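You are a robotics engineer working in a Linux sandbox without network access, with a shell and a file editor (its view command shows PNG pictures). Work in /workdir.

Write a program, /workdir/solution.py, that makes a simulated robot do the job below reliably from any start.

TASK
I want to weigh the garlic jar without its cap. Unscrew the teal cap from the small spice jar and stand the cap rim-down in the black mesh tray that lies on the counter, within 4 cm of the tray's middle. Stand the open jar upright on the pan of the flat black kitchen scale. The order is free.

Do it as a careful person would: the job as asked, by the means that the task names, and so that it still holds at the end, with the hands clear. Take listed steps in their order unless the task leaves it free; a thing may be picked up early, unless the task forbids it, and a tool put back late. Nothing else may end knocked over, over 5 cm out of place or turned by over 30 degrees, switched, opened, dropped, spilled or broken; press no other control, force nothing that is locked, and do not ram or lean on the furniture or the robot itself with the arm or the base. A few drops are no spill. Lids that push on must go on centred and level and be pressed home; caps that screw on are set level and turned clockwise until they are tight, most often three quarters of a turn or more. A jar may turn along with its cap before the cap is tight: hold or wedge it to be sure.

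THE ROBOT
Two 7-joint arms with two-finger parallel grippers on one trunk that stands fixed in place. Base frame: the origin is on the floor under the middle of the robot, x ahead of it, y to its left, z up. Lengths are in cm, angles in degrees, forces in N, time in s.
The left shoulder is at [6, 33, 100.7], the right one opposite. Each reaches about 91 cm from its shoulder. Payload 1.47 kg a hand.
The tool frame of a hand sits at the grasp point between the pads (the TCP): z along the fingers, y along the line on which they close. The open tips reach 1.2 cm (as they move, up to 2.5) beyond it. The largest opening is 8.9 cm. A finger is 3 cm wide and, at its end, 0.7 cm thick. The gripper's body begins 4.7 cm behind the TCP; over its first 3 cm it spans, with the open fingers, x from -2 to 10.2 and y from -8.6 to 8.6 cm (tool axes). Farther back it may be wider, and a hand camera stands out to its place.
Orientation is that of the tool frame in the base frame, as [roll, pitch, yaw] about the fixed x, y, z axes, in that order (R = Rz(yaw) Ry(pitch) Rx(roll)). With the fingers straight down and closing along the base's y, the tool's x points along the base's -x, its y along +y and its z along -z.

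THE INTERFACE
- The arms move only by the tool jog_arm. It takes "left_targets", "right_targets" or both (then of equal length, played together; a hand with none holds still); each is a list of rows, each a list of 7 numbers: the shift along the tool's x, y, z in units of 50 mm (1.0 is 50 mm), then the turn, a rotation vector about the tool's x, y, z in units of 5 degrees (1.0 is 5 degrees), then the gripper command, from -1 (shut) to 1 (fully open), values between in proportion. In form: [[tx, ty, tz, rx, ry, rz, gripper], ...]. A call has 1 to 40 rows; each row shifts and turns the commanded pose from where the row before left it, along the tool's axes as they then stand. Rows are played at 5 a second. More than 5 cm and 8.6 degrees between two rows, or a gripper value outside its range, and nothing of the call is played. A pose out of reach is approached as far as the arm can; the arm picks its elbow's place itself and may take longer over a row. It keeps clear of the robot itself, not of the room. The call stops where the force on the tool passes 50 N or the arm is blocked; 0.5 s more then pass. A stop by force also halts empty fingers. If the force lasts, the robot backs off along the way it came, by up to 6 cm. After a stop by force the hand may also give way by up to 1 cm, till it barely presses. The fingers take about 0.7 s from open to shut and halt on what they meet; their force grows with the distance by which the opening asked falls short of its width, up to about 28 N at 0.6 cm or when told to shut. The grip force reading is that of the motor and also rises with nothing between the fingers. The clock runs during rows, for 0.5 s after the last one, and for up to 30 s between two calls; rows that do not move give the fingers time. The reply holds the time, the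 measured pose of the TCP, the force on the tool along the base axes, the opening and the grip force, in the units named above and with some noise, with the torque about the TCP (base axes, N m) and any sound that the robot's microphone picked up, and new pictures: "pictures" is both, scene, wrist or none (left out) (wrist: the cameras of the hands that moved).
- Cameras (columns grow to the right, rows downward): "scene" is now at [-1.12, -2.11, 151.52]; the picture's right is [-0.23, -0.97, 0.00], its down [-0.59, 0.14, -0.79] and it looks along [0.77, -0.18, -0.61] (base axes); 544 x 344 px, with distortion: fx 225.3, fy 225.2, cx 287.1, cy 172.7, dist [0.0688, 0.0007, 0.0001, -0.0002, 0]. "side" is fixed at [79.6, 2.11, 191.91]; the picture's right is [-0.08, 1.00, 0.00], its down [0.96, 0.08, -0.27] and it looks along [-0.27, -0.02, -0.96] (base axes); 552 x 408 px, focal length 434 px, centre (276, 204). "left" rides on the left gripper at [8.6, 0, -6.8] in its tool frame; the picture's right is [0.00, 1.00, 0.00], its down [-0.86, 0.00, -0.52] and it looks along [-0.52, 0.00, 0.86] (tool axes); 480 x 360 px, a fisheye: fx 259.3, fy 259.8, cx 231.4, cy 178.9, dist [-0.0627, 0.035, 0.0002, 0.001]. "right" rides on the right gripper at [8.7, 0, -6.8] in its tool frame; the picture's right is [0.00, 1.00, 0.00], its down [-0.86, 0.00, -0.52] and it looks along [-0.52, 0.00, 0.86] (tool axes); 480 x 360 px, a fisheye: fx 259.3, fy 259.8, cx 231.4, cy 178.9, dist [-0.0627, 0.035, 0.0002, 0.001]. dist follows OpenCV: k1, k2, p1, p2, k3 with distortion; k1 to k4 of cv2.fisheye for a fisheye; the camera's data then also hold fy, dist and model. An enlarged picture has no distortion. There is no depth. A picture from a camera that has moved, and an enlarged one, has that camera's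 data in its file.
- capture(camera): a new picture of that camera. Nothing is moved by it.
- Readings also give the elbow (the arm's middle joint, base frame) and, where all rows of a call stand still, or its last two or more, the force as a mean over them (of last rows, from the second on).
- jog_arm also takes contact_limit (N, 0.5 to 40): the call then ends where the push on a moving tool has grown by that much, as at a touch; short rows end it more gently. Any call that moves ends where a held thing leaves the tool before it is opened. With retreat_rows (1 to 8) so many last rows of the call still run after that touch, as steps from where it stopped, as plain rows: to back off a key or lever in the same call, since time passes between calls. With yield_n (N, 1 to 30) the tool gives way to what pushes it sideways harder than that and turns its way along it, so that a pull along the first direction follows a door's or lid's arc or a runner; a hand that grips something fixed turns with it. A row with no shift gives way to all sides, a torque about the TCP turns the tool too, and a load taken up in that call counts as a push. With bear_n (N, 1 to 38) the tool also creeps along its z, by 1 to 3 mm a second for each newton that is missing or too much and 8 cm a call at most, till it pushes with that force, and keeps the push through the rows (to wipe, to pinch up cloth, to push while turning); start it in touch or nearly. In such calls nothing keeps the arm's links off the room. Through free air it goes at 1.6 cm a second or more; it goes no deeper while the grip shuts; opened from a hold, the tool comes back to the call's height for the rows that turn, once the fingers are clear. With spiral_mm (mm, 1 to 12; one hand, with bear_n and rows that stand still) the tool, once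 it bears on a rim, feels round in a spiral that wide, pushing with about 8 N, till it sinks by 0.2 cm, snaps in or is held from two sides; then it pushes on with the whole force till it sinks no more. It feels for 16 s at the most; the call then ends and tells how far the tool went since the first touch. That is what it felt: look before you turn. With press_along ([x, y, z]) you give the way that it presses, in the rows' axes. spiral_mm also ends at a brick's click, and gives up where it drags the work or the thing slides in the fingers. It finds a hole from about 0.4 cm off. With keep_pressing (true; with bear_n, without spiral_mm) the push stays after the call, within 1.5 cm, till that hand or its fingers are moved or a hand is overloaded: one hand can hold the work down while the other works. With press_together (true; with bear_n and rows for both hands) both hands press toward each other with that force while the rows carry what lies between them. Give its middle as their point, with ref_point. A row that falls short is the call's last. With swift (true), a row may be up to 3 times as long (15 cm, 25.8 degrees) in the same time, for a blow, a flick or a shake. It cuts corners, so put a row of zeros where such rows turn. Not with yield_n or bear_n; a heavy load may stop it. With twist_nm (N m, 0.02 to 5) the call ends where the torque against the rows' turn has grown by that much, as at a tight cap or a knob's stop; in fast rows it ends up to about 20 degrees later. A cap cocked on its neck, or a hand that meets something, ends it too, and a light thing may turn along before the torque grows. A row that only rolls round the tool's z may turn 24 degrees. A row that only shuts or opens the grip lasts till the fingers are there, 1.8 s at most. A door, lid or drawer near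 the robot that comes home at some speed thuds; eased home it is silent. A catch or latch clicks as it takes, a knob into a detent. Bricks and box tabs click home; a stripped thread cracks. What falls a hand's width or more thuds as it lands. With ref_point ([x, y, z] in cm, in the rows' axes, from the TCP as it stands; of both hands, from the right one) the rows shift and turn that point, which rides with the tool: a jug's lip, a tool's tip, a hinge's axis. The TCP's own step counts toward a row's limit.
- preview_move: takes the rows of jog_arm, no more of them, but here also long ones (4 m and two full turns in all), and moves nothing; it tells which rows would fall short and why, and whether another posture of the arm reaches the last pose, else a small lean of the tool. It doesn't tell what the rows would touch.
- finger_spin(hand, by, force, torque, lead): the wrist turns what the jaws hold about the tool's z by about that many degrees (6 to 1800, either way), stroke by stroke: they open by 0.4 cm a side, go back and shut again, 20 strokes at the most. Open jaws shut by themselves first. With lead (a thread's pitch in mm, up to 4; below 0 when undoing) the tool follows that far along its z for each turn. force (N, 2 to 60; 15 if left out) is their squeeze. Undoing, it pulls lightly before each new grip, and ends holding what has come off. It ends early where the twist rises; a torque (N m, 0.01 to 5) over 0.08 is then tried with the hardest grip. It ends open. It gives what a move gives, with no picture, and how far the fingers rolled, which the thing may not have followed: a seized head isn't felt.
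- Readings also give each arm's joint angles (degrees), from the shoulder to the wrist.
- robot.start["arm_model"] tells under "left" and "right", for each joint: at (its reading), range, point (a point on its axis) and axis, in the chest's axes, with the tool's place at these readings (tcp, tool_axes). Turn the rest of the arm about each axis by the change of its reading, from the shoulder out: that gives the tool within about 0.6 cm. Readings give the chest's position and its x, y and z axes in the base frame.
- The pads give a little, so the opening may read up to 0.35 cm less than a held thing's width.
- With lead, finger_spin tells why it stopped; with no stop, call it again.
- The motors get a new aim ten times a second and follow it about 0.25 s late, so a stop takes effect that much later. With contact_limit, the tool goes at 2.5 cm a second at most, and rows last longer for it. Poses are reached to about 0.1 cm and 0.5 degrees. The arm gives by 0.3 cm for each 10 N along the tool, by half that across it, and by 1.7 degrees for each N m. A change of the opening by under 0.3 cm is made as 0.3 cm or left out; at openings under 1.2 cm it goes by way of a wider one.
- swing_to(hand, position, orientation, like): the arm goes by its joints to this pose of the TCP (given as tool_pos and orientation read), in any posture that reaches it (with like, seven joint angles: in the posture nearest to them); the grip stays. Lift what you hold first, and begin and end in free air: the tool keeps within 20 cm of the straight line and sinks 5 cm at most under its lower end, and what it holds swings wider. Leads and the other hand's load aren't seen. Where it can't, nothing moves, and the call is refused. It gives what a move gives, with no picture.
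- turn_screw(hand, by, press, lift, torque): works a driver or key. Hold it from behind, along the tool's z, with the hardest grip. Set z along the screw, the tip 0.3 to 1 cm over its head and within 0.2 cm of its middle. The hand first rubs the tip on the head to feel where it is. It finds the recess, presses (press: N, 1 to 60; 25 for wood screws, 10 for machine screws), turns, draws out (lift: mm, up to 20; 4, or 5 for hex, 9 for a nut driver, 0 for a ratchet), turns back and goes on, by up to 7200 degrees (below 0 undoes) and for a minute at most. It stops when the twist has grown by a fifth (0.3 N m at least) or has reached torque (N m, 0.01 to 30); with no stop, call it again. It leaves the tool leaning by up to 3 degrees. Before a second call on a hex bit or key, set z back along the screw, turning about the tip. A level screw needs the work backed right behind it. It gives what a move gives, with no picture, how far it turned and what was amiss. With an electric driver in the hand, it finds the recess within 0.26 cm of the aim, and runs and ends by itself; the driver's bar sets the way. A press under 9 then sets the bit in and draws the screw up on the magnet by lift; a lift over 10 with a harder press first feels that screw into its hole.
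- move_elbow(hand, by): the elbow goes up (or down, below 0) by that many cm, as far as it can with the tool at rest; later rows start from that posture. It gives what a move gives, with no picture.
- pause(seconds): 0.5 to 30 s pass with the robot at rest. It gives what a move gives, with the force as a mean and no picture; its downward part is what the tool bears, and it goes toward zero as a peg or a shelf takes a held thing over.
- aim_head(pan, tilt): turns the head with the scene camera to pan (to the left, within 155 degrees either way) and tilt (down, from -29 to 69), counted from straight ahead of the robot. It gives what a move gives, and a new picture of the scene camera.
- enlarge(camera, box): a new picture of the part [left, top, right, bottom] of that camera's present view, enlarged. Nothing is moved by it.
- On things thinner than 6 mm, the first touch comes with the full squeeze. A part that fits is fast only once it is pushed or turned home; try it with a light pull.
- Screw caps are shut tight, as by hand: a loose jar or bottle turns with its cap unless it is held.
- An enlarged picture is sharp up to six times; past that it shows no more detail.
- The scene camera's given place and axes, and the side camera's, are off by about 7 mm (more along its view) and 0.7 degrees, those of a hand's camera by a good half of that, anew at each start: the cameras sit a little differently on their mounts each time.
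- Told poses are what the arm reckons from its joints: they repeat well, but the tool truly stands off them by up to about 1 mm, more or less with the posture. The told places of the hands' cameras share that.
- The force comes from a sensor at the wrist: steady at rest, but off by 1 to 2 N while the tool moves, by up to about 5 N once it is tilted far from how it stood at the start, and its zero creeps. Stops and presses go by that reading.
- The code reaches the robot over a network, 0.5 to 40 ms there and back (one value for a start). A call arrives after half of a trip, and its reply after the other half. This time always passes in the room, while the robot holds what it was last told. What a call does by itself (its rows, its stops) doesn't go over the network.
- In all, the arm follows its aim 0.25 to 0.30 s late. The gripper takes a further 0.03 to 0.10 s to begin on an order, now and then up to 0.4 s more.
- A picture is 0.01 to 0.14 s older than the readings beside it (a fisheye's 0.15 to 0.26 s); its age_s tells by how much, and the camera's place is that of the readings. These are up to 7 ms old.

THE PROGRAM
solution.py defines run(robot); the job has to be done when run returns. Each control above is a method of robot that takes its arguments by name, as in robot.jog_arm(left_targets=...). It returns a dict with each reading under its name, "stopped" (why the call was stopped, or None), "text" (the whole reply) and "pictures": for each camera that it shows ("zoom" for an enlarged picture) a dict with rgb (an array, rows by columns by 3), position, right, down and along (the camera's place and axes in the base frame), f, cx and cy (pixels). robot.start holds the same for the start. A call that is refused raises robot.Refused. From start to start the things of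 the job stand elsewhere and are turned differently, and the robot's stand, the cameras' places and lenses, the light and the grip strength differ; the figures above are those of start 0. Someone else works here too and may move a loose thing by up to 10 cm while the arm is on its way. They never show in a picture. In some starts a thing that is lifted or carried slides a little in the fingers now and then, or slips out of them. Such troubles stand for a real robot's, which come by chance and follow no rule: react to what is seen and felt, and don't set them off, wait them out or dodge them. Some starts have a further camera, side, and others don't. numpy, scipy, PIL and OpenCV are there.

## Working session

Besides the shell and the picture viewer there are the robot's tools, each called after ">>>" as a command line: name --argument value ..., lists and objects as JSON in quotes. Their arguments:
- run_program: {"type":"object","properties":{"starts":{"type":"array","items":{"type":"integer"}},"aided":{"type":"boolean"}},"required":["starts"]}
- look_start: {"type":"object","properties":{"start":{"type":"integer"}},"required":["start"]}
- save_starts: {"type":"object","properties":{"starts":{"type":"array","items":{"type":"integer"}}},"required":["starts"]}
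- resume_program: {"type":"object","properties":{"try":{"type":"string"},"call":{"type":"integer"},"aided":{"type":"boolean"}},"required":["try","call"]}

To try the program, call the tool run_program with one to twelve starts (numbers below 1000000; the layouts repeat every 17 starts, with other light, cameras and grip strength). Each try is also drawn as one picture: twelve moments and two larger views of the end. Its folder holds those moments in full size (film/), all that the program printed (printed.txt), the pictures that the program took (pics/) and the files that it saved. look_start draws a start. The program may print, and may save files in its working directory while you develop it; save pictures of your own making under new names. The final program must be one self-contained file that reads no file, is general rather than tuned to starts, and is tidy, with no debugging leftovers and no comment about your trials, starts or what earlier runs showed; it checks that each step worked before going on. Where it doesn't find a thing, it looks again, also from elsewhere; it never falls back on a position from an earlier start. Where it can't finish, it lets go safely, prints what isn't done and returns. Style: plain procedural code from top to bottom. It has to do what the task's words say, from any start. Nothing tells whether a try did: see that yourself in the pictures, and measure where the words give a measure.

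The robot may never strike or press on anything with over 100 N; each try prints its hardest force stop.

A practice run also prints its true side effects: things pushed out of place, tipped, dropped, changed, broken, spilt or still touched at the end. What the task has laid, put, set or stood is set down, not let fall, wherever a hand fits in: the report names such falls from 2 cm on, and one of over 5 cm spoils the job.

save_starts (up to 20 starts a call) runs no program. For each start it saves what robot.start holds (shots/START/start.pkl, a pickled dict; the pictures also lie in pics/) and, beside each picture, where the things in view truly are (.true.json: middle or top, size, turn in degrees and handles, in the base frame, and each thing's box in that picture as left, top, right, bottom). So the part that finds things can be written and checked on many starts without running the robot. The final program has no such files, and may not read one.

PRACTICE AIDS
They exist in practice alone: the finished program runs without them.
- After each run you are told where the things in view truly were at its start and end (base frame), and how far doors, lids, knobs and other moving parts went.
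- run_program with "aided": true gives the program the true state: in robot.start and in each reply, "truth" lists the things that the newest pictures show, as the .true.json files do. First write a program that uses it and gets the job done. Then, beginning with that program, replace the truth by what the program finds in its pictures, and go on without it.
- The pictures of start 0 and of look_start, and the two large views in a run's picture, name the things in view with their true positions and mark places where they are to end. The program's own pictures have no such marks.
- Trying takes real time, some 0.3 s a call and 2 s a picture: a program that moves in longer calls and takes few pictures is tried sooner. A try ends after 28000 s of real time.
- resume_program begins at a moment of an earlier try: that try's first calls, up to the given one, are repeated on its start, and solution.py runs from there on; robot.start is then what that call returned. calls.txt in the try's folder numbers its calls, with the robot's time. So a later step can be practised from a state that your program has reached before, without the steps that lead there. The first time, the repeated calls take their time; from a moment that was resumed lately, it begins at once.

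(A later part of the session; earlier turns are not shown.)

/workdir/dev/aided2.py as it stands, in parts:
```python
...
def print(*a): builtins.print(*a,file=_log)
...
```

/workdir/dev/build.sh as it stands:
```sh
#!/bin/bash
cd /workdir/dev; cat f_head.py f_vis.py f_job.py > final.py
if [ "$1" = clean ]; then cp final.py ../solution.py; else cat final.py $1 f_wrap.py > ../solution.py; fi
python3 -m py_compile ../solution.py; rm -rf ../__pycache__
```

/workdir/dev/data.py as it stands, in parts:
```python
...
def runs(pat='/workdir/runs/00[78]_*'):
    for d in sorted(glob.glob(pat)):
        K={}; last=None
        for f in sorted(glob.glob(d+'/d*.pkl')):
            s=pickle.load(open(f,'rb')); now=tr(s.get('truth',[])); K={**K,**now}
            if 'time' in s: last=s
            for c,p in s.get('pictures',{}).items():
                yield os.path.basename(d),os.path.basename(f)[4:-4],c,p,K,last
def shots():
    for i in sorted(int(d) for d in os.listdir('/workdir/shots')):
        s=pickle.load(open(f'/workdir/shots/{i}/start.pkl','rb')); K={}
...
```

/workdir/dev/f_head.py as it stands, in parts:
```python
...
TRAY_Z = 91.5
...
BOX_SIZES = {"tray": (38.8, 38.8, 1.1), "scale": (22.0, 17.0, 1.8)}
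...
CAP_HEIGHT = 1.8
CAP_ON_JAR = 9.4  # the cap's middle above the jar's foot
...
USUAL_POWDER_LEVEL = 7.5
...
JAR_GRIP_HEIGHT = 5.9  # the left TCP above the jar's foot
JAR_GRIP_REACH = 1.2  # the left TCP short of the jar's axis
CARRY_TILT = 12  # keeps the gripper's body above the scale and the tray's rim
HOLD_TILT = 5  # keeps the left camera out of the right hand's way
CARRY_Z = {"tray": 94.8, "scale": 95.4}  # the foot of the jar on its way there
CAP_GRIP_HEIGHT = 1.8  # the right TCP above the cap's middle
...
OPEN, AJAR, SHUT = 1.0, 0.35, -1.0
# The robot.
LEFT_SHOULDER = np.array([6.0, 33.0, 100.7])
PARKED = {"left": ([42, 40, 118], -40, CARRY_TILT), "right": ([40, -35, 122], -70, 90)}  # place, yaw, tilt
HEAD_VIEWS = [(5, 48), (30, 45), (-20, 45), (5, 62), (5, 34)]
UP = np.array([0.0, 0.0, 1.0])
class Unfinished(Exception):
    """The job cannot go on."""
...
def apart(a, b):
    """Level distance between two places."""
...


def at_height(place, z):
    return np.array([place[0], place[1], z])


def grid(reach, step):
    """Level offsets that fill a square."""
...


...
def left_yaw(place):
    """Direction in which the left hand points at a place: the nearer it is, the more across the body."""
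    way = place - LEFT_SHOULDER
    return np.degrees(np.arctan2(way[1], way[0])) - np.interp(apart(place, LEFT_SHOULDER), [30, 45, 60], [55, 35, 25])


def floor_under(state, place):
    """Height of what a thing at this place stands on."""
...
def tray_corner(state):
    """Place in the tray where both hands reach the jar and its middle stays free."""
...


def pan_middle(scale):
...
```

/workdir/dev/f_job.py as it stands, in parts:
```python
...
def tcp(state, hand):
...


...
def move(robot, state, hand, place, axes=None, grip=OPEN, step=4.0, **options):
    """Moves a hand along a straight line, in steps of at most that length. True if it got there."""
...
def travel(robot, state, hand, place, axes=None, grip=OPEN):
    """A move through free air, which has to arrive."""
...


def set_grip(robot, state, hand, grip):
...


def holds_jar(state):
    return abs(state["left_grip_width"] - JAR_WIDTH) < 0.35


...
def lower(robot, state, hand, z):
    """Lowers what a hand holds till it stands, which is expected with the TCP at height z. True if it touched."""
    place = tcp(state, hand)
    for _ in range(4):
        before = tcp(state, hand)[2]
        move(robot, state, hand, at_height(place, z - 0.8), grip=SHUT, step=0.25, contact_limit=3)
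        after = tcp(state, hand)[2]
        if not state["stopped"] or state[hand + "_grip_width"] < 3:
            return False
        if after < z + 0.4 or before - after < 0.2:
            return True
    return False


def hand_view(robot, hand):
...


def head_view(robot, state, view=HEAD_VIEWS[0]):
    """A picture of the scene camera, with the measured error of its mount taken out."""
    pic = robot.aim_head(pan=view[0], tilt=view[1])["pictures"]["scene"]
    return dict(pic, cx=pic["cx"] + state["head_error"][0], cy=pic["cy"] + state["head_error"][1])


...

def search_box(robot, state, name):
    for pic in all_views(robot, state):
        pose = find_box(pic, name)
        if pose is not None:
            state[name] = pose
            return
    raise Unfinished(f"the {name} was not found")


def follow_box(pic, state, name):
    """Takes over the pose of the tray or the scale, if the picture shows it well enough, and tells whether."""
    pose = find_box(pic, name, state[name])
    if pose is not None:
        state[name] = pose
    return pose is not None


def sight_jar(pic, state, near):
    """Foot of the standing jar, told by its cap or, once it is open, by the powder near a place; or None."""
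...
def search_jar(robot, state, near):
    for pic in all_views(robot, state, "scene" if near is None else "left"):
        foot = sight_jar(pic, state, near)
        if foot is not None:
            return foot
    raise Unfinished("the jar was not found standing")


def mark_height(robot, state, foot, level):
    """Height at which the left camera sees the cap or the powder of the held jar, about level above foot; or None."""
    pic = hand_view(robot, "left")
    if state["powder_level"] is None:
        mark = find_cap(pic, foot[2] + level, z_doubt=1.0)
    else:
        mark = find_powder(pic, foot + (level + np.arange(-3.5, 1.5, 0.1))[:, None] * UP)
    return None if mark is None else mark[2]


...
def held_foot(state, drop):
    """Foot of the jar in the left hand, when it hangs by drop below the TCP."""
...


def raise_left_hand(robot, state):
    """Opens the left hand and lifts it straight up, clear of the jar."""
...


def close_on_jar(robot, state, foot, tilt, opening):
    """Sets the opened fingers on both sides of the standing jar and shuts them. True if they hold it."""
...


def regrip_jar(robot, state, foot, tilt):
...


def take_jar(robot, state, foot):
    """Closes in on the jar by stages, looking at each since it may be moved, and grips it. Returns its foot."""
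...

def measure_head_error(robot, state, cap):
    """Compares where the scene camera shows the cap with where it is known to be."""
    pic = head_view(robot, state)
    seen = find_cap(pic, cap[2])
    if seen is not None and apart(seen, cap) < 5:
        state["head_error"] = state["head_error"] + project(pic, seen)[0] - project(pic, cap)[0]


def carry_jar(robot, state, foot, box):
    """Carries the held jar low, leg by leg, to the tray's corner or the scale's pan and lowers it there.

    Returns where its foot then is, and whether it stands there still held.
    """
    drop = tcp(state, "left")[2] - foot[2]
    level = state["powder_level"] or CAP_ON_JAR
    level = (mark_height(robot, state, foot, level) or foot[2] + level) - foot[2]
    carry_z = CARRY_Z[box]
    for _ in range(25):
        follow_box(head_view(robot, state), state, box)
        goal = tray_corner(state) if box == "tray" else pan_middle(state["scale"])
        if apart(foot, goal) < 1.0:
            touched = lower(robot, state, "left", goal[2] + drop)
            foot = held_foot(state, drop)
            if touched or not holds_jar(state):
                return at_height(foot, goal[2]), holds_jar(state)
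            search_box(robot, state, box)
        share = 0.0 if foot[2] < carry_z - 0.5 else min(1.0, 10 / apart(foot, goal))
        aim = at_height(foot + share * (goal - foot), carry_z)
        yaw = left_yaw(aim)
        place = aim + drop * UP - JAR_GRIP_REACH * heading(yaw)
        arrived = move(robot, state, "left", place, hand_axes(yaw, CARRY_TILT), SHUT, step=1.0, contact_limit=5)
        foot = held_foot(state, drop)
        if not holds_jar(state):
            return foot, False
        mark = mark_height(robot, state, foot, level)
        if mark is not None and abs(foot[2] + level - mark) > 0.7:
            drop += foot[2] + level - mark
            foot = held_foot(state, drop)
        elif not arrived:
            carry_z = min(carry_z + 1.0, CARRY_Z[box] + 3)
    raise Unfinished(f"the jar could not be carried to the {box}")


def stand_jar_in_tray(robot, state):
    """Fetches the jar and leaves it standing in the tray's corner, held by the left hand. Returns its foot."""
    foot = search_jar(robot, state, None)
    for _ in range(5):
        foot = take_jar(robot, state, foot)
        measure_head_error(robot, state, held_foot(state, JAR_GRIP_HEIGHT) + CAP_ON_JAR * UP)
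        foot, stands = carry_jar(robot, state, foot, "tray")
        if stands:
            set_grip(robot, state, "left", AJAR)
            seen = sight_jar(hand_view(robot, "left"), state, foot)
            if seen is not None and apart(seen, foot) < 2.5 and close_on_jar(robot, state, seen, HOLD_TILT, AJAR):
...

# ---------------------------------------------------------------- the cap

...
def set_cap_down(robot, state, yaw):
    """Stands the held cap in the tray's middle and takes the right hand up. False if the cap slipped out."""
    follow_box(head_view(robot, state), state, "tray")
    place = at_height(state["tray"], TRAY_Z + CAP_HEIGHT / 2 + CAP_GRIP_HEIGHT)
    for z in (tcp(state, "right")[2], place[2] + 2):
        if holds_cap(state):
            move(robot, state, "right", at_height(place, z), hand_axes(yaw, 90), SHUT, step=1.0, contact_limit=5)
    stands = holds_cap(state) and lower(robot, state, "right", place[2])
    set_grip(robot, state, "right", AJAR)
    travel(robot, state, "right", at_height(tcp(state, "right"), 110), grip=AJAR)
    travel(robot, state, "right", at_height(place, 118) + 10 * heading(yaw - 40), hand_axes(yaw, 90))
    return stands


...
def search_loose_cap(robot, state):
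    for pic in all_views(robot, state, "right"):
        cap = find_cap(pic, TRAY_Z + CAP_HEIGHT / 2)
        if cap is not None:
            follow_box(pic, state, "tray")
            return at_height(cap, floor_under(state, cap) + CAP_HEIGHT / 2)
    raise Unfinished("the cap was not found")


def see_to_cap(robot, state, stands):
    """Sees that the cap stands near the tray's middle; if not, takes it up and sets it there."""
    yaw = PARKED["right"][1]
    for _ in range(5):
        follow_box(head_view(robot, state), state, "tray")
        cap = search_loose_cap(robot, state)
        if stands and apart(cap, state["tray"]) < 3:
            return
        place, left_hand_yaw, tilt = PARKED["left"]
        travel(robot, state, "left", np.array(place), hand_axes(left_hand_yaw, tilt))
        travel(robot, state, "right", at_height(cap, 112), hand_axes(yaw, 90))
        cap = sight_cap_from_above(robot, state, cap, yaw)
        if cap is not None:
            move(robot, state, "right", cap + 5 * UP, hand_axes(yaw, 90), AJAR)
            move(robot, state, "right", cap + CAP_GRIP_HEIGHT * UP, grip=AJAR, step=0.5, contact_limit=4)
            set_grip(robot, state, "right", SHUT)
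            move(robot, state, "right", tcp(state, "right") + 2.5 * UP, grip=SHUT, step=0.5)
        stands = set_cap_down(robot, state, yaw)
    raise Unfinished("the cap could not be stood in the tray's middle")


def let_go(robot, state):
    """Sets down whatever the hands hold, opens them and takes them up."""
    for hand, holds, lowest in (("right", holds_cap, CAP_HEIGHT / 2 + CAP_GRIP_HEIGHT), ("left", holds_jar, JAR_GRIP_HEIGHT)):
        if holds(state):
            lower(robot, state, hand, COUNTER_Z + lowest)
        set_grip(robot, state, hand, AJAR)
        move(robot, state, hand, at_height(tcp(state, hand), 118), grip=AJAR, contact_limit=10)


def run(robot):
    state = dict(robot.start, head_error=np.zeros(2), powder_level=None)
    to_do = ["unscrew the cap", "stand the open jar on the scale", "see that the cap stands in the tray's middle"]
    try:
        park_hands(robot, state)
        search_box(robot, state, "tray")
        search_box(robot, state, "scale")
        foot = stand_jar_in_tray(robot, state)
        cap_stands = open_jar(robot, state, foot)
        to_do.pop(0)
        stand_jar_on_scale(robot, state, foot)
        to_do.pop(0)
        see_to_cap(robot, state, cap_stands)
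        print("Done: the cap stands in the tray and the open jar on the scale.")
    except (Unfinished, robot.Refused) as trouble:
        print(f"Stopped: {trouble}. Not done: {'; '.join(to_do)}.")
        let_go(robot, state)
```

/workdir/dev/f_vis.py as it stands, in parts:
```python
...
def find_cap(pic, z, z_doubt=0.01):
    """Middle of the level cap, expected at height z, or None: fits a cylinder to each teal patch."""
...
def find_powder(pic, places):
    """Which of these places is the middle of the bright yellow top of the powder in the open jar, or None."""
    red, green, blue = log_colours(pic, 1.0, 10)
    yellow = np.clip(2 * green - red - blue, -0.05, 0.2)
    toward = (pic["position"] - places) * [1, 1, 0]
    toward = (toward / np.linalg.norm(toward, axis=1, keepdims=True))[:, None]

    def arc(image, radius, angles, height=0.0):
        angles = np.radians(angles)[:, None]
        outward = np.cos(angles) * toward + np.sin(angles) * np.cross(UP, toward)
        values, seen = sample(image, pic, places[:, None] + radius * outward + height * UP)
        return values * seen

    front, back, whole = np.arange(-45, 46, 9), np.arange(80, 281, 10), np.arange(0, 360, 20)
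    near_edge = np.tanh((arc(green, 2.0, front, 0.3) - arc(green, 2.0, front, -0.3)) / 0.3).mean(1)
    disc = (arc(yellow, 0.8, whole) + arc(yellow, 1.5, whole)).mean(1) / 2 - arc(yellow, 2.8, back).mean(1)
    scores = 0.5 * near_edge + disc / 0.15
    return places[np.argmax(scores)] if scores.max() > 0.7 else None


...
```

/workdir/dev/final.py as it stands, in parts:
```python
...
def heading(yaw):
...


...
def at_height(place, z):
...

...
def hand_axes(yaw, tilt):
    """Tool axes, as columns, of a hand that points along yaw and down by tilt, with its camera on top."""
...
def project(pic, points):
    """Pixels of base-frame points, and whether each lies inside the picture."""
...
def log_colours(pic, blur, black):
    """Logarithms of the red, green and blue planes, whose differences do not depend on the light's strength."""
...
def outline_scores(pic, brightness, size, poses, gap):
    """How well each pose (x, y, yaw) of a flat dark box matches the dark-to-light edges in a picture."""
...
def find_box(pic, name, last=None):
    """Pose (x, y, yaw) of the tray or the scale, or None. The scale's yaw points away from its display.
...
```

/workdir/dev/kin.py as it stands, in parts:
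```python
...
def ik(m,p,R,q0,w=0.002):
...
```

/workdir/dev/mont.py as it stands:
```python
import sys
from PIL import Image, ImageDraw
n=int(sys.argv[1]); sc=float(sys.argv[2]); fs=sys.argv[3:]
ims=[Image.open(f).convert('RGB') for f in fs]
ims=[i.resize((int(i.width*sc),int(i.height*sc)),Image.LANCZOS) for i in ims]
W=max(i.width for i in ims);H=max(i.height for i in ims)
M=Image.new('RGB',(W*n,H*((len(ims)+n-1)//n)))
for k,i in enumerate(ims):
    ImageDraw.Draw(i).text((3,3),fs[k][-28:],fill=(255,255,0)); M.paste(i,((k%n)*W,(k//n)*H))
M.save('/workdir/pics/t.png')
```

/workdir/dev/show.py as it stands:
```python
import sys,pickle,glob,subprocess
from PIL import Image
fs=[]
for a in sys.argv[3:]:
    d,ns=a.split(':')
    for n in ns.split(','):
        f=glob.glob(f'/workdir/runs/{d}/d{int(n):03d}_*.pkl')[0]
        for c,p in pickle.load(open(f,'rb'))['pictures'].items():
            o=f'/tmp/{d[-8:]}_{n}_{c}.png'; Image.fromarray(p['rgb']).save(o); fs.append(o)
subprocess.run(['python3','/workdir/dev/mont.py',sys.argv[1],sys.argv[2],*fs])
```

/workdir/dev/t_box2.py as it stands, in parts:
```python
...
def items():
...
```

```bash
cd /workdir/dev && for s in 101 102 104 107 108 110; do ls ../runs/011_start$s | grep search_loose | head -1; done; grep -n "find_box scale" ../runs/011_start10[1245]/log.txt | cut -d/ -f3- | awk '{printf "%s %s %s %s %s | ", $1,$4,$5,$6,$7} END{print ""}'; python3 - <<'E'
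import sys; sys.path.insert(0,'.')
import data,numpy as np
for d,t,c,p,K,s in data.shots():
    if c=='scene' and int(d[4:])<17: print(d,{k:np.round(v,0).tolist() if k!='trayyaw' else v for k,v in K.items() if k in('tray','pan','jar','trayyaw')})
E
```

```text
d104_search_loose_cap.pkl
d101_search_loose_cap.pkl
d095_search_loose_cap.pkl
d101_search_loose_cap.pkl
d099_search_loose_cap.pkl
d107_search_loose_cap.pkl
011_start101/log.txt:9: [81.9, 5.5, 0.3] 0.5s | 011_start101/log.txt:111: None    | 011_start101/log.txt:116: None    | 011_start101/log.txt:121: None    | 011_start101/log.txt:126: [79.1, 1.2, 26.1]  | 011_start101/log.txt:131: None    | 011_start101/log.txt:136: None    | 011_start101/log.txt:142: [79.6, 4.2, 1.5]  | 011_start102/log.txt:9: [77.6, 13.8, -0.3] 0.6s | 011_start102/log.txt:108: [78.4, 16.0, 0.3]  | 011_start102/log.txt:113: None    | 011_start102/log.txt:118: None    | 011_start102/log.txt:123: None    | 011_start102/log.txt:128: None    | 011_start102/log.txt:133: None    | 011_start102/log.txt:139: [78.4, 15.9, -0.0]  | 011_start104/log.txt:9: [79.8, 14.5, 0.0] 0.5s | 011_start104/log.txt:98: [78.7, 15.3, -0.6]  | 011_start104/log.txt:103: [78.8, 15.3, -0.3]  | 011_start104/log.txt:108: None    | 011_start104/log.txt:113: None    | 011_start104/log.txt:118: None    | 011_start104/log.txt:123: None    | 011_start104/log.txt:129: [78.8, 15.1, -0.9]  | 011_start105/log.txt:9: [79.5, 9.9, 361.2] 0.5s | 011_start105/log.txt:133: [79.2, 9.1, 360.9]  | 011_start105/log.txt:138: None    | 011_start105/log.txt:143: None    | 011_start105/log.txt:148: None    | 011_start105/log.txt:153: None    | 011_start105/log.txt:158: None    | 011_start105/log.txt:164: [79.3, 9.1, 355.5]  | 
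shot0 {'jar': [50.0, 26.0, 96.0], 'tray': [60.0, -18.0, 92.0], 'trayyaw': -90.0, 'pan': [81.0, 15.0, 93.0]}
shot1 {'jar': [62.0, 25.0, 96.0], 'tray': [60.0, -18.0, 92.0], 'trayyaw': -90.0, 'pan': [81.0, 15.0, 93.0]}
shot2 {'jar': [47.0, 22.0, 96.0], 'tray': [60.0, -18.0, 92.0], 'trayyaw': -90.0, 'pan': [81.0, 15.0, 93.0]}
shot3 {'jar': [64.0, 29.0, 96.0], 'tray': [60.0, -23.0, 92.0], 'trayyaw': -90.0, 'pan': [81.0, 10.0, 93.0]}
shot4 {'jar': [51.0, 35.0, 96.0], 'tray': [60.0, -18.0, 92.0], 'trayyaw': -90.0, 'pan': [81.0, 15.0, 93.0]}
shot5 {'jar': [49.0, 29.0, 96.0], 'tray': [60.0, -18.0, 92.0], 'trayyaw': -90.0, 'pan': [81.0, 15.0, 93.0]}
shot6 {'jar': [41.0, 19.0, 96.0], 'tray': [60.0, -23.0, 92.0], 'trayyaw': -90.0, 'pan': [81.0, 10.0, 93.0]}
shot7 {'jar': [50.0, 32.0, 96.0], 'tray': [51.0, -22.0, 92.0], 'trayyaw': -94.0, 'pan': [76.0, 10.0, 93.0]}
shot8 {'jar': [44.0, 20.0, 96.0], 'tray': [55.0, -33.0, 92.0], 'trayyaw': -90.0, 'pan': [76.0, 0.0, 93.0]}
shot9 {'jar': [37.0, 13.0, 96.0], 'tray': [55.0, -18.0, 92.0], 'trayyaw': -90.0, 'pan': [76.0, 15.0, 93.0]}
shot10 {'jar': [44.0, 25.0, 96.0], 'tray': [60.0, -23.0, 92.0], 'trayyaw': -90.0, 'pan': [81.0, 10.0, 93.0]}
shot11 {'jar': [28.0, 6.0, 96.0], 'tray': [45.0, -23.0, 92.0], 'trayyaw': -90.0, 'pan': [66.0, 10.0, 93.0]}
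shot12 {'jar': [49.0, 3.0, 96.0], 'tray': [55.0, -22.0, 92.0], 'trayyaw': 85.0, 'pan': [81.0, 10.0, 93.0]}
shot13 {'jar': [38.0, 11.0, 96.0], 'tray': [55.0, -13.0, 92.0], 'trayyaw': -90.0, 'pan': [76.0, 20.0, 93.0]}
shot14 {'jar': [52.0, 31.0, 96.0], 'tray': [60.0, -13.0, 92.0], 'trayyaw': -90.0, 'pan': [81.0, 20.0, 93.0]}
shot15 {'jar': [48.0, 1.0, 96.0], 'tray': [45.0, -23.0, 92.0], 'trayyaw': -90.0, 'pan': [66.0, 10.0, 93.0]}
shot16 {'jar': [58.0, 27.0, 96.0], 'tray': [60.0, -28.0, 92.0], 'trayyaw': -90.0, 'pan': [81.0, 5.0, 93.0]}
```

```bash
cd /workdir/dev && python3 show.py 3 1 011_start101:104 011_start102:101 011_start104:95 011_start109:102,107,113
```

```text
(no output)
```

View /workdir/pics/t.png

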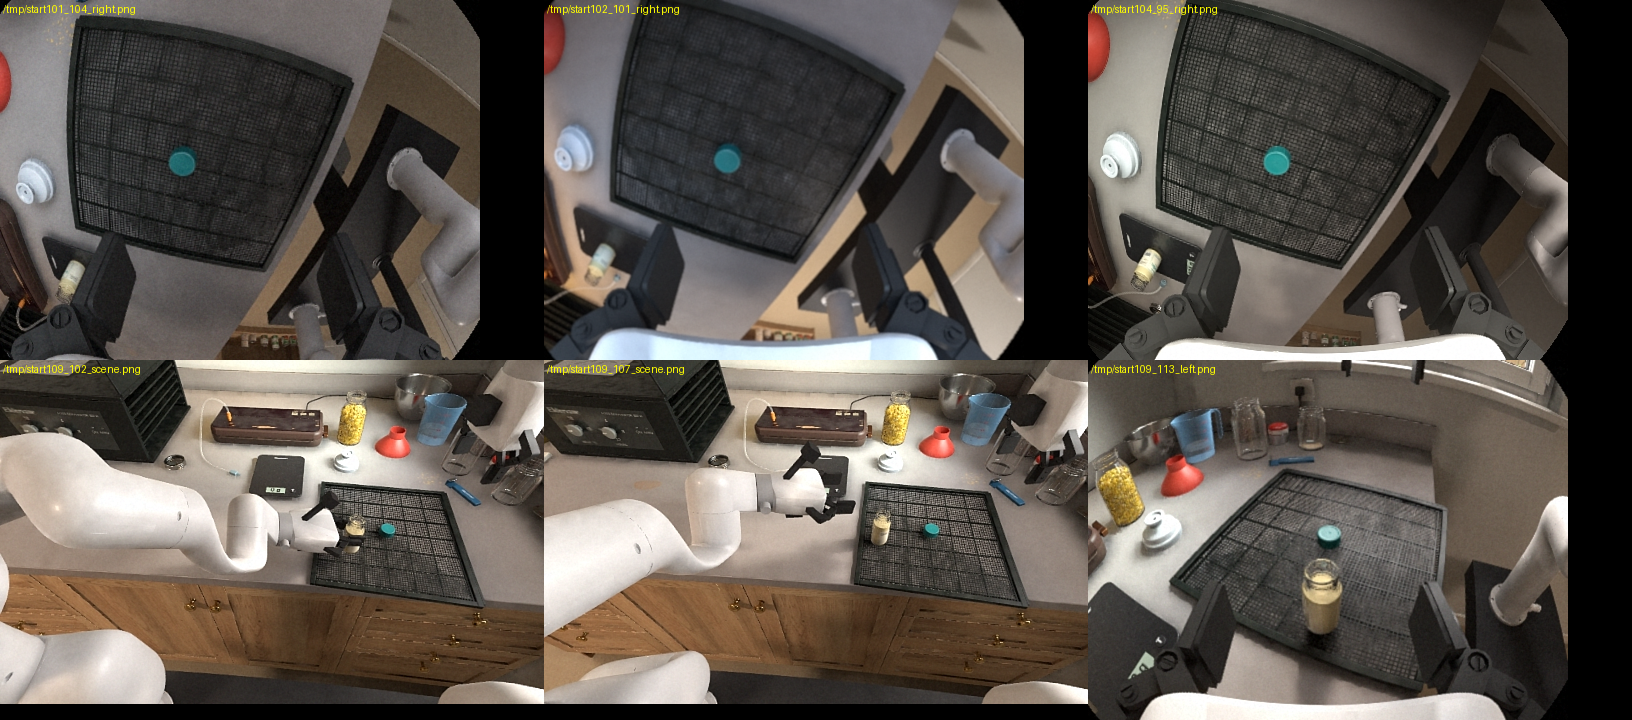

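```bash
cd /workdir/dev && cat kin.py; cat t_ik.py | head -40; python3 - <<'E'
import pickle
s=pickle.load(open('/workdir/shots/0/start.pkl','rb'))
for j in s['arm_model']['right']['joints'] if 'joints' in s['arm_model']['right'] else s['arm_model']['right']: print(j)
E
```

```text
import numpy as np, pickle
from scipy.spatial.transform import Rotation as Rot
from scipy.optimize import least_squares
def fk(m,q,chest=np.array([0,0,100.7])):
    R=np.eye(3); t=np.zeros(3); pts=[]; axs=[]
    for a,p,ax,qq in zip(m['at'],m['point'],m['axis'],q):
        p=np.array(p); ax=np.array(ax)/np.linalg.norm(ax)
        pts.append(R@p+t+chest); axs.append(R@ax)
        Rj=Rot.from_rotvec(ax*np.radians(qq-a)).as_matrix()
        t=R@(p-Rj@p)+t; R=R@Rj
    return R@np.array(m['tcp'])+t+chest, R@np.array(m['tool_axes']).T, np.array(pts), np.array(axs)
def side(yaw,tilt):
    y,t=np.radians([yaw,tilt])
    z=np.array([np.cos(y)*np.cos(t),np.sin(y)*np.cos(t),-np.sin(t)])
    x=np.array([np.cos(y)*np.sin(t),np.sin(y)*np.sin(t),np.cos(t)])
    return np.column_stack([x,np.cross(z,x),z])
def ik(m,p,R,q0,w=0.002):
    lo,hi=np.array(m['range']).T
    def f(q):
        pp,RR,_,_=fk(m,q)
        return np.r_[pp-p,Rot.from_matrix(RR@R.T).as_rotvec()*30,w*(q-q0)]
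    r=least_squares(f,np.clip(q0,lo+3,hi-3),bounds=(lo+2,hi-2))
    return r.x,np.linalg.norm(r.fun[:6])
if __name__=='__main__':
    np.set_printoptions(precision=1,suppress=True,linewidth=160)
    s=pickle.load(open('../shots/0/start.pkl','rb')); m=s['arm_model']['left']
    for i in (1,5,11):
        s2=pickle.load(open(f'../shots/{i}/start.pkl','rb'))
        print(fk(m,s2['left_joint angles'])[0],s2['left_tool_pos'],s2['left_joint angles'],s2['right_joint angles'])
    rng=np.random.default_rng(0)
    for p,yaw in [([49.7,26.5,95.5],-45),([45,5,95.5],-70),([80.8,15,97.3],-40),([28.2,6,95.5],-90)]:
        print(p,yaw)
        for k in range(14):
            q0=np.array([rng.uniform(-60,60),rng.uniform(-30,50),rng.uniform(-40,40),60,rng.choice([-130,130]),60,rng.uniform(-150,150)])
            q,e=ik(m,np.array(p),side(yaw,7),q0)
            if e<.2:
                _,_,pts,_=fk(m,q); print('  ',q,'elbow',pts[3],'wrist',pts[5])
from kin import *
s=pickle.load(open('../shots/0/start.pkl','rb')); m=s['arm_model']['left']
q0=np.array([-10,-8,0,150,110,70,-150.])
def yaw_for(p):
    D=np.hypot(p[0]-6,p[1]-33); az=np.degrees(np.arctan2(p[1]-33,p[0]-6))
    return az-np.interp(D,[30,45],[55,35])
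for y in (45,35,25,15,5,-5):
    line=''
    for x in (24,30,40,50,60,72):
        yaw=yaw_for((x,y)); d=np.array([np.cos(np.radians(yaw)),np.sin(np.radians(yaw)),0]); R=side(yaw,12)
        g=np.array([x,y,96.9])-1.2*d; q=q0; E=0; Q=[]; W=[]
        for p in (g-8*d+[0,0,12],g-8*d,g):
            q,e=ik(m,p,R,q); E=max(E,e); Q.append(q); W.append(fk(m,q)[2][5])
        Q=np.array(Q)
        line+=f'({x},{y}) e{E:.1f} j4 {Q[:,3].max():.0f} j7 {Q[:,6].min():.0f} wx{min(w[0] for w in W):.0f} | '
    print(line)
at
range
point
axis
slides
tcp
tool_axes
```

```bash
cd /workdir/dev && cat > t_watch.py <<'E'
from kin import *
import final as F
np.set_printoptions(precision=0,suppress=True,linewidth=170)
s=pickle.load(open('../shots/0/start.pkl','rb')); m=s['arm_model']['right']; print(np.array(m['range']).T)
q0=np.array([0,0,0,85,0,85,70.])
S=np.array([6,-33,100.7])
for sc in [(79,15),(79,20),(64,10),(74,0)]:
  sc=np.array([*sc,91.])
  for name,dyaw,tilt,back,z in [('fwd',25,45,24,118),('fwd',30,60,22,120),('rev',200,125,24,118),('side',-90,90,25,118)]:
    az=np.degrees(np.arctan2(*(sc-S)[1::-1]))
    way=az+(dyaw if name=='fwd' else dyaw-180 if name=='rev' else 25)
    p=F.at_height(sc-back*F.heading(way),z); R=F.hand_axes(az+dyaw-(360 if name=='rev' else 0),tilt)
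    # follow a straight path from the pose over the tray
    p0=np.array([55,-28,118.]); R0=F.hand_axes(-77,90); q,_=ik(m,p0,R0,q0); E=0
    rv=Rot.from_matrix(R0.T@R).as_rotvec()
    for t in np.linspace(0,1,9)[1:]:
        q,e=ik(m,p0+t*(p-p0),R0@Rot.from_rotvec(rv*t).as_matrix(),q); E=max(E,e)
    cam=p+R@[8.7,0,-6.8]; d=sc-cam; ax=R@[-.52,0,.86]; dn=R@[-.86,0,-.52]
    print(sc[:2],name,p,'err %.1f'%E,q,'pix down %.0f right %.0f'%(np.degrees(np.arctan2(d@dn,d@ax)),np.degrees(np.arctan2(d@R[:,1],d@ax))),'elev %.0f'%np.degrees(np.arcsin(-d[2]/np.linalg.norm(d))))
E
python3 t_watch.py
```

```text
[[-175. -116. -175.   -3. -175.  -95. -175.]
 [ 175.  118.  175.  181.  175.  178.  175.]]
[79. 15.] fwd [ 66.  -5. 118.] err 0.0 [  5.  13.  13.  84.  32.  52. -53.] pix down -17 right -0 elev 59
[79. 15.] fwd [ 69.  -5. 120.] err 0.2 [ 11.  45.  24.  23.   1.  90. -38.] pix down -26 right -0 elev 66
[79. 15.] rev [ 65.  -4. 118.] err 0.0 [ 16.  14.   6.  78.  19.  59. 142.] pix down -14 right 0 elev 38
[79. 15.] side [ 66.  -6. 118.] err 5.2 [ 24.  43.   0.  23.  -0. 107.  81.] pix down -1 right -30 elev 49
[79. 20.] fwd [ 67.  -1. 118.] err 0.0 [  5.  19.  20.  76.  26.  52. -49.] pix down -17 right 0 elev 59
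[79. 20.] fwd [ 70.  -0. 120.] err 1.9 [ 15.  47.  25.  23.  -0.  86. -38.] pix down -26 right 0 elev 66
[79. 20.] rev [ 66.   0. 118.] err 0.0 [ 19.  20.   6.  69.  17.  62. 144.] pix down -14 right -0 elev 38
[79. 20.] side [ 67.  -2. 118.] err 6.9 [ 27.  44.   0.  23.  -0. 104.  81.] pix down -1 right -30 elev 49
[64. 10.] fwd [ 53. -11. 118.] err 0.0 [ 32. -17. -16. 115.  34.  52. -59.] pix down -17 right 0 elev 59
[64. 10.] fwd [ 55. -10. 120.] err 0.0 [ 13.  -1.   3.  89.  24.  74. -54.] pix down -26 right -0 elev 66
[64. 10.] rev [ 51. -10. 118.] err 0.0 [  8. -16.  10. 110.  28.  60. 132.] pix down -14 right -0 elev 38
[64. 10.] side [ 52. -12. 118.] err 0.0 [ 15.  12.  12.  67.  -2. 101.  79.] pix down -1 right -30 elev 49
[74.  0.] fwd [ 59. -19. 118.] err 0.0 [ 21. -10. -14. 109.  36.  52. -60.] pix down -17 right 0 elev 59
[74.  0.] fwd [ 62. -18. 120.] err 0.0 [  2.   5.   4.  81.  23.  74. -52.] pix down -26 right 0 elev 66
[74.  0.] rev [ 57. -17. 118.] err 0.0 [  4. -10.   5. 105.  25.  58. 135.] pix down -14 right -0 elev 38
[74.  0.] side [ 58. -19. 118.] err 0.0 [ 10.  21.   6.  54.  -2. 105.  80.] pix down -1 right -30 elev 49
```

```bash
cd /workdir/dev && cat > t_tray.py <<'E'
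import numpy as np,data,final
rng=np.random.default_rng(0)
for d,tag,c,p,K,last in data.runs('/workdir/runs/0[01][09]_*'):
    if tag=='search_loose_cap' and c=='right':
        out=[]
        for k in range(3):
            g=np.array([*(K['tray'][:2]+rng.uniform(-3,3,2)*(1+(k==2)*2)),K['trayyaw']+rng.uniform(-3,3)])
            x=final.find_box(p,'tray',g); out.append(None if x is None else np.round(x-[*K['tray'][:2],K['trayyaw']],1).tolist())
        b=final.log_colours(p,.8,10).mean(0)
        print(d,out,final.outline_scores(p,b,final.BOX_SIZES['tray'],np.array([[*K['tray'][:2],K['trayyaw']]]),1.2).round(2))
E
python3 t_tray.py
cat > t_watch2.py <<'E'
exec(open('t_watch.py').read().split('for sc in')[0])
for sc in [(79,15),(79,20),(82,25),(88,22),(64,10),(74,0)]:
    sc=np.array([*sc,91.]); yaw=np.degrees(np.arctan2(*(sc-S)[1::-1]))+25
    for z,back,tilt in((126,26,45),(126,28,38)):
        p=F.at_height(sc-back*F.heading(yaw),z); R=F.hand_axes(yaw,tilt)
        p0=np.array([55,-28,118.]); R0=F.hand_axes(-77,90); q,_=ik(m,p0,R0,q0); E=0
        rv=Rot.from_matrix(R0.T@R).as_rotvec()
        for t in np.linspace(0,1,9)[1:]:
            q,e=ik(m,p0+t*(p-p0),R0@Rot.from_rotvec(rv*t).as_matrix(),q); E=max(E,e)
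        cam=p+R@[8.7,0,-6.8]; d=sc-cam; ax=R@[-.52,0,.86]; dn=R@[-.86,0,-.52]
        print(sc[:2],p,'err %.1f'%E,q,'down %.0f'%np.degrees(np.arctan2(d@dn,d@ax)),end=' | ')
    print()
E
python3 t_watch2.py
```

```text
[[-175. -116. -175.   -3. -175.  -95. -175.]
 [ 175.  118.  175.  181.  175.  178.  175.]]
[79. 15.] [ 65.  -7. 126.] err 0.0 [  5.  13.  12.  70.  29.  64. -48.] down -14 | [79. 15.] [ 64.  -9. 126.] err 0.0 [  9.   6.   3.  82.  42.  58. -58.] down -10 | 
[79. 20.] [ 66.  -3. 126.] err 0.0 [  5.  21.  18.  60.  23.  65. -44.] down -14 | [79. 20.] [ 65.  -4. 126.] err 0.0 [  7.  12.  10.  75.  38.  57. -55.] down -10 | 
[82. 25.] [ 70.   2. 126.] err 0.4 [ 13.  45.  31.  23.   2.  76. -34.] down -14 | [82. 25.] [ 69.   0. 126.] err 0.0 [  5.  26.  22.  58.  26.  58. -47.] down -10 | 
[88. 22.] [ 75.  -0. 126.] err 2.3 [ 11.  47.  32.  23.   0.  72. -34.] down -14 | [88. 22.] [ 74.  -2. 126.] err 0.0 [  6.  38.  25.  39.  17.  63. -41.] down -10 | 
[64. 10.] [ 52. -13. 126.] err 0.0 [ 28. -16. -14. 102.  31.  65. -54.] down -14 | [64. 10.] [ 51. -15. 126.] err 0.0 [ 39. -24. -24. 110.  32.  57. -57.] down -10 | 
[74.  0.] [ 58. -20. 126.] err 0.0 [ 17. -10. -14.  96.  33.  64. -54.] down -14 | [74.  0.] [ 56. -22. 126.] err 0.0 [ 28. -17. -24. 105.  35.  57. -59.] down -10 | 
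```

```bash
cd /workdir/dev && sed -i "s#0\[01\]\[09\]_\*#0[01][09]_*#; s#tag=='search_loose_cap'#'loose' in tag#" t_tray.py && ls ../runs/010_start22 | tail -8; python3 - <<'E'
import pickle,glob
f=sorted(glob.glob('/workdir/runs/010_start22/d*.pkl'))[-1]; s=pickle.load(open(f,'rb')); print(f,s.keys(), [t['name'] for t in s.get('truth',[])])
E
for s in 101 102 104 105 107 108 110 111 112; do grep "find_box tray" ../runs/011_start$s/log.txt | tail -1; done
```

```text
d097_check_cap.pkl
d098_check_cap.pkl
film
film.png
log.txt
pics
printed.txt
solution.py
/workdir/runs/010_start22/d098_check_cap.pkl dict_keys(['stopped', 'text', 'time', 'left_tool_pos', 'left_orientation', 'left_force', 'left_wrist_torque', 'left_grip_width', 'left_gripper_force', 'left_joint angles', 'left_elbow', 'right_tool_pos', 'right_orientation', 'right_force', 'right_wrist_torque', 'right_grip_width', 'right_gripper_force', 'right_joint angles', 'right_elbow', 'chest position', 'chest axes', 'head pan, tilt', 'truth', 'pictures']) ['spice jar', 'lid', 'bottom drying tray', 'kitchen scale pan', 'kitchen scale', 'kitchen scale tare button', 'grey hose plug', 'bottom drying tray', 'clear hose', 'sealer lid', 'orange hose plug', 'lid lifter', 'jar sealer adapter', 'screw band', 'flat jar lid', 'vacuum sealer']
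    find_box tray [60.4, -28.0, -0.9] 
    find_box tray [60.4, -18.8, 0.3] 
    find_box tray [59.6, -18.1, 89.4] 
    find_box tray [59.9, -23.3, 90.0] 
    find_box tray [60.1, -18.6, -0.3] 
    find_box tray [60.5, -23.7, 89.4] 
    find_box tray [55.5, -33.9, 90.3] 
    find_box tray [55.3, -17.9, 90.6] 
    find_box tray [60.3, -22.8, 0.6] 
```

```bash
cd /workdir/dev && cp f_head.py old_head.py && cp f_vis.py old_vis.py && cp f_job.py old_job.py && python3 - <<'E'
import re
def sub(path, pairs):
    s=open(path).read()
    for a,b in pairs:
        assert s.count(a)==1,(path,a,s.count(a))
        s=s.replace(a,b)
    open(path,'w').write(s)
def cut(s,a,b):
    i=s.index(a); j=s.index(b,i); return s[i:j]
sub('f_head.py',[
('LEFT_SHOULDER = np.array([6.0, 33.0, 100.7])\n','LEFT_SHOULDER = np.array([6.0, 33.0, 100.7])\nRIGHT_SHOULDER = np.array([6.0, -33.0, 100.7])\n'),
('''def at_height(place, z):''','''def bearing(start, end):
    """Level direction from one place to another."""
    return np.degrees(np.arctan2(end[1] - start[1], end[0] - start[0]))


def at_height(place, z):'''),
('''    way = place - LEFT_SHOULDER
    return np.degrees(np.arctan2(way[1], way[0])) - np.interp(apart(place, LEFT_SHOULDER), [30, 45, 60], [55, 35, 25])
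''','''    return bearing(LEFT_SHOULDER, place) - np.interp(apart(place, LEFT_SHOULDER), [30, 45, 60], [55, 35, 25])
'''),
])
sub('f_vis.py',[
('''    yellow = np.clip(2 * green - red - blue, -0.05, 0.2)
''','''    yellow = np.where(green - red < 0.15, np.clip(2 * green - red - blue, -0.05, 0.2), -0.05)
'''),
])
s=open('f_job.py').read()
sub('f_job.py',[
('''def holds_jar(state):''','''def holds_something(state, hand):
    return 1 < state[hand + "_grip_width"] < 5


def holds_jar(state):'''),
('''state[hand + "_grip_width"] < 3:
            return False''','''not holds_something(state, hand):
            return False'''),
(cut(s,'def head_view','def search_box'),'''def all_views(robot, first):
    """Pictures of the counter from one viewpoint after another, beginning with that camera."""
    for camera in sorted(("scene", "left", "right"), key=lambda name: name != first):
        yield head_view(robot, HEAD_VIEWS[0]) if camera == "scene" else hand_view(robot, camera)
    for view in HEAD_VIEWS[1:]:
        yield head_view(robot, view)


def overlook(robot, state, name):
    """Takes the right hand to where its camera overlooks the tray or the scale, clear of the left hand's way."""
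    if name == "tray":
        travel(robot, state, "right", at_height(state["tray"], 118) + 10 * heading(-115), hand_axes(RIGHT_YAW, 90))
    else:
        yaw = bearing(RIGHT_SHOULDER, state["scale"]) + 25
        travel(robot, state, "right", at_height(state["scale"], 126) - 28 * heading(yaw), hand_axes(yaw, 38))


'''),
('''def all_views(robot, first):''','''def head_view(robot, view):
    return robot.aim_head(pan=view[0], tilt=view[1])["pictures"]["scene"]


def all_views(robot, first):'''),
('''def search_box(robot, state, name):
    for pic in all_views(robot, state):''','''def search_box(robot, state, name, first):
    for pic in all_views(robot, first):'''),
('''def follow_box(pic, state, name):
    """Takes over the pose of the tray or the scale, if the picture shows it well enough, and tells whether."""
    pose = find_box(pic, name, state[name])''','''def follow_box(robot, state, name):
    """Takes over the pose of the tray or the scale, if the right camera shows it well enough, and tells whether."""
    pose = find_box(hand_view(robot, "right"), name, state[name])'''),
('all_views(robot, state, "scene" if','all_views(robot, "scene" if'),
('np.arange(-3.5, 1.5, 0.1)','np.arange(-3.5, 3.0, 0.1)'),
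(cut(s,'def measure_head_error','def carry_jar'),''),
(cut(s,'    drop = tcp(state, "left")[2] - foot[2]','# ---------------------------------------------------------------- the cap'),'''    drop = tcp(state, "left")[2] - foot[2]
    width = state["left_grip_width"]
    level = state["powder_level"] or CAP_ON_JAR
    level = (mark_height(robot, state, foot, level) or foot[2] + level) - foot[2]
    carry_z = CARRY_Z[box]
    for _ in range(25):
        follow_box(robot, state, box)
        goal = tray_corner(state) if box == "tray" else pan_middle(state["scale"])
        if apart(foot, goal) < 1.0:
            touched = lower(robot, state, "left", goal[2] + drop)
            foot = held_foot(state, drop)
            if touched or not holds_something(state, "left"):
                return at_height(foot, goal[2]), touched
            search_box(robot, state, box, "right")
        share = 0.0 if foot[2] < carry_z - 0.5 else min(1.0, 10 / apart(foot, goal))
        aim = at_height(foot + share * (goal - foot), carry_z)
        yaw = left_yaw(aim)
        place = aim + drop * UP - JAR_GRIP_REACH * heading(yaw)
        arrived = move(robot, state, "left", place, hand_axes(yaw, CARRY_TILT), SHUT, step=1.0, contact_limit=5)
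        foot = held_foot(state, drop)
        if not holds_something(state, "left"):
            return foot, False
        if state["left_grip_width"] < width - 0.15:  # it has slipped down, and the fingers have it by its top
            width, sunk = state["left_grip_width"], foot[2] - floor_under(state, foot)
        else:
            sunk = foot[2] + level - (mark_height(robot, state, foot, level) or foot[2] + level)
        if abs(sunk) > 0.7:
            drop += sunk
            foot = held_foot(state, drop)
        elif not arrived:
            carry_z = min(carry_z + 1.0, CARRY_Z[box] + 3)
    raise Unfinished(f"the jar could not be carried to the {box}")


def stand_jar_in_tray(robot, state):
    """Fetches the jar and leaves it standing in the tray's corner, held by the left hand. Returns its foot."""
    foot = search_jar(robot, state, None)
    overlook(robot, state, "tray")
    for _ in range(5):
        foot = take_jar(robot, state, foot)
        foot, stands = carry_jar(robot, state, foot, "tray")
        if stands:
            set_grip(robot, state, "left", AJAR)
            seen = sight_jar(hand_view(robot, "left"), state, foot)
            if seen is not None and apart(seen, foot) < 2.5 and close_on_jar(robot, state, seen, HOLD_TILT, AJAR):
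                return seen
        raise_left_hand(robot, state)
        foot = search_jar(robot, state, foot)
    raise Unfinished("the jar could not be stood in the tray")


def stand_jar_on_scale(robot, state, foot):
    """Carries the open jar to the pan, lets go, and sees that it stands well within the pan."""
    overlook(robot, state, "scale")
    regrip_jar(robot, state, foot, CARRY_TILT)
    state["powder_level"] = USUAL_POWDER_LEVEL
    powder = mark_height(robot, state, foot, USUAL_POWDER_LEVEL)
    if powder is not None:
        state["powder_level"] = powder - foot[2]
    for _ in range(5):
        foot, stands = carry_jar(robot, state, foot, "scale")
        raise_left_hand(robot, state)
        travel(robot, state, "left", tcp(state, "left") - 10 * heading(left_yaw(foot)) + 2 * UP)
        if stands and not follow_box(robot, state, "scale"):
            search_box(robot, state, "scale", "right")
        foot = search_jar(robot, state, foot)
        if apart(foot, pan_middle(state["scale"])) < 4:
            return
        foot = take_jar(robot, state, foot)
    raise Unfinished("the jar could not be stood on the pan")


'''),
('''    follow_box(head_view(robot, state), state, "tray")
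    place = at_height(state["tray"], TRAY_Z''','''    place = at_height(state["tray"], TRAY_Z'''),
('''    travel(robot, state, "right", at_height(place, 118) + 10 * heading(yaw - 40), hand_axes(yaw, 90))
''','''    overlook(robot, state, "tray")
'''),
('''    for pic in all_views(robot, state, "right"):
        cap = find_cap(pic, TRAY_Z + CAP_HEIGHT / 2)
        if cap is not None:
            follow_box(pic, state, "tray")
''','''    for pic in all_views(robot, "right"):
        cap = find_cap(pic, TRAY_Z + CAP_HEIGHT / 2)
        if cap is not None:
'''),
('''    yaw = PARKED["right"][1]
    for _ in range(5):
        follow_box(head_view(robot, state), state, "tray")
''','''    yaw = RIGHT_YAW
    overlook(robot, state, "tray")
    for _ in range(5):
        if not follow_box(robot, state, "tray"):
            search_box(robot, state, "tray", "right")
'''),
('''    for hand, holds, lowest in (("right", holds_cap, CAP_HEIGHT / 2 + CAP_GRIP_HEIGHT), ("left", holds_jar, JAR_GRIP_HEIGHT)):
        if holds(state):''','''    for hand, lowest in (("right", CAP_HEIGHT / 2 + CAP_GRIP_HEIGHT), ("left", JAR_GRIP_HEIGHT)):
        if holds_something(state, hand):'''),
('head_error=np.zeros(2), ',''),
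('''        search_box(robot, state, "tray")
        search_box(robot, state, "scale")
        foot = stand''','''        search_box(robot, state, "tray", "scene")
        search_box(robot, state, "scale", "scene")
        foot = stand'''),
])
sub('f_head.py',[('''PARKED = {"left": ([42, 40, 118], -40, CARRY_TILT), "right": ([40, -35, 122], -70, 90)}''','''RIGHT_YAW = -70  # the middle of the right wrist's range while it points down
PARKED = {"left": ([42, 40, 118], -40, CARRY_TILT), "right": ([40, -35, 122], RIGHT_YAW, 90)}''')])
E
sed -i 's/RIGHT_YAW = -70  # the middle.*/RIGHT_YAW = -70  # the right hand, pointing down, has its camera on the side away from the left hand/' f_head.py
./build.sh && cat > t_pow.py <<'E'
import numpy as np,pickle,glob,final as F
for n in (113,115,117,121):
    p=list(pickle.load(open(glob.glob(f'../runs/011_start109/d{n}_*')[0],'rb'))['pictures'].values())[0]
    print(n,F.find_powder(p,np.array([47.3,-8.5,98.9])+F.grid(11,.25)))
for s,ns in((103,(81,82,83,84,85,86,87)),(106,(87,88,89,90))):
  for n in ns:
    c,p=list(pickle.load(open(glob.glob(f'../runs/011_start{s}/d{n:03d}_*')[0],'rb'))['pictures'].items())[0]
    print(s,n,c,F.find_powder(p,np.array([50.3,-8.5,98.3])+F.grid(11,.25)))
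E
python3 t_pow.py
```

```text
113 [47.05 -8.75 98.9 ]
115 [47.3  -8.75 98.9 ]
117 [47.3  -8.75 98.9 ]
121 [47.3 -8.5 98.9]
103 81 scene [50.05 -8.75 98.3 ]
103 82 left [49.55 -9.25 98.3 ]
103 83 right [50.05 -9.5  98.3 ]
103 84 scene [50.55 -8.75 98.3 ]
103 85 scene [50.05 -8.25 98.3 ]
103 86 scene [50.3 -8.5 98.3]
103 87 scene [50.05 -8.75 98.3 ]
106 87 scene [51.3 -7.5 98.3]
106 88 left [49.3  -4.75 98.3 ]
106 89 right [50.8 -7.5 98.3]
106 90 scene [50.8  -7.25 98.3 ]
```

```bash
cd /workdir/dev && cat > t_pow2.py <<'E'
import numpy as np,pickle,glob,final as F,cv2
from PIL import Image
out=[]
for s,n,near in((106,88,[50.7,-7.4,98.1]),(103,82,[49.7,-9,98.3]),(109,113,[47.3,-8.5,98.9])):
    c,p=list(pickle.load(open(glob.glob(f'../runs/011_start{s}/d{n:03d}_*')[0],'rb'))['pictures'].items())[0]
    x=F.find_powder(p,np.array(near)+F.grid(11,.25)); print(x)
    u,v=F.project(p,np.array(near))[0].astype(int)
    r,g,b=F.log_colours(p,1.0,10); y=np.clip((2*g-r-b+.05)/.4,0,1)*255
    for im in (p['rgb'],np.dstack([y]*3).astype(np.uint8)):
        im=cv2.resize(im[v-40:v+80,u-40:u+40],None,fx=3,fy=3,interpolation=cv2.INTER_CUBIC)
        for pt,col in((x,(255,0,0)),(np.array(near),(0,0,255))):
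            a=(F.project(p,pt)[0]-[u-40,v-40]+.5)*3; cv2.circle(im,tuple(a.astype(int).tolist()),3,col,-1)
        out.append(im)
Image.fromarray(np.hstack(out)).save('../pics/t.png')
E
python3 t_pow2.py
```

```text
[49.2 -4.9 98.1]
[49.45 -9.25 98.3 ]
[47.05 -8.75 98.9 ]
```

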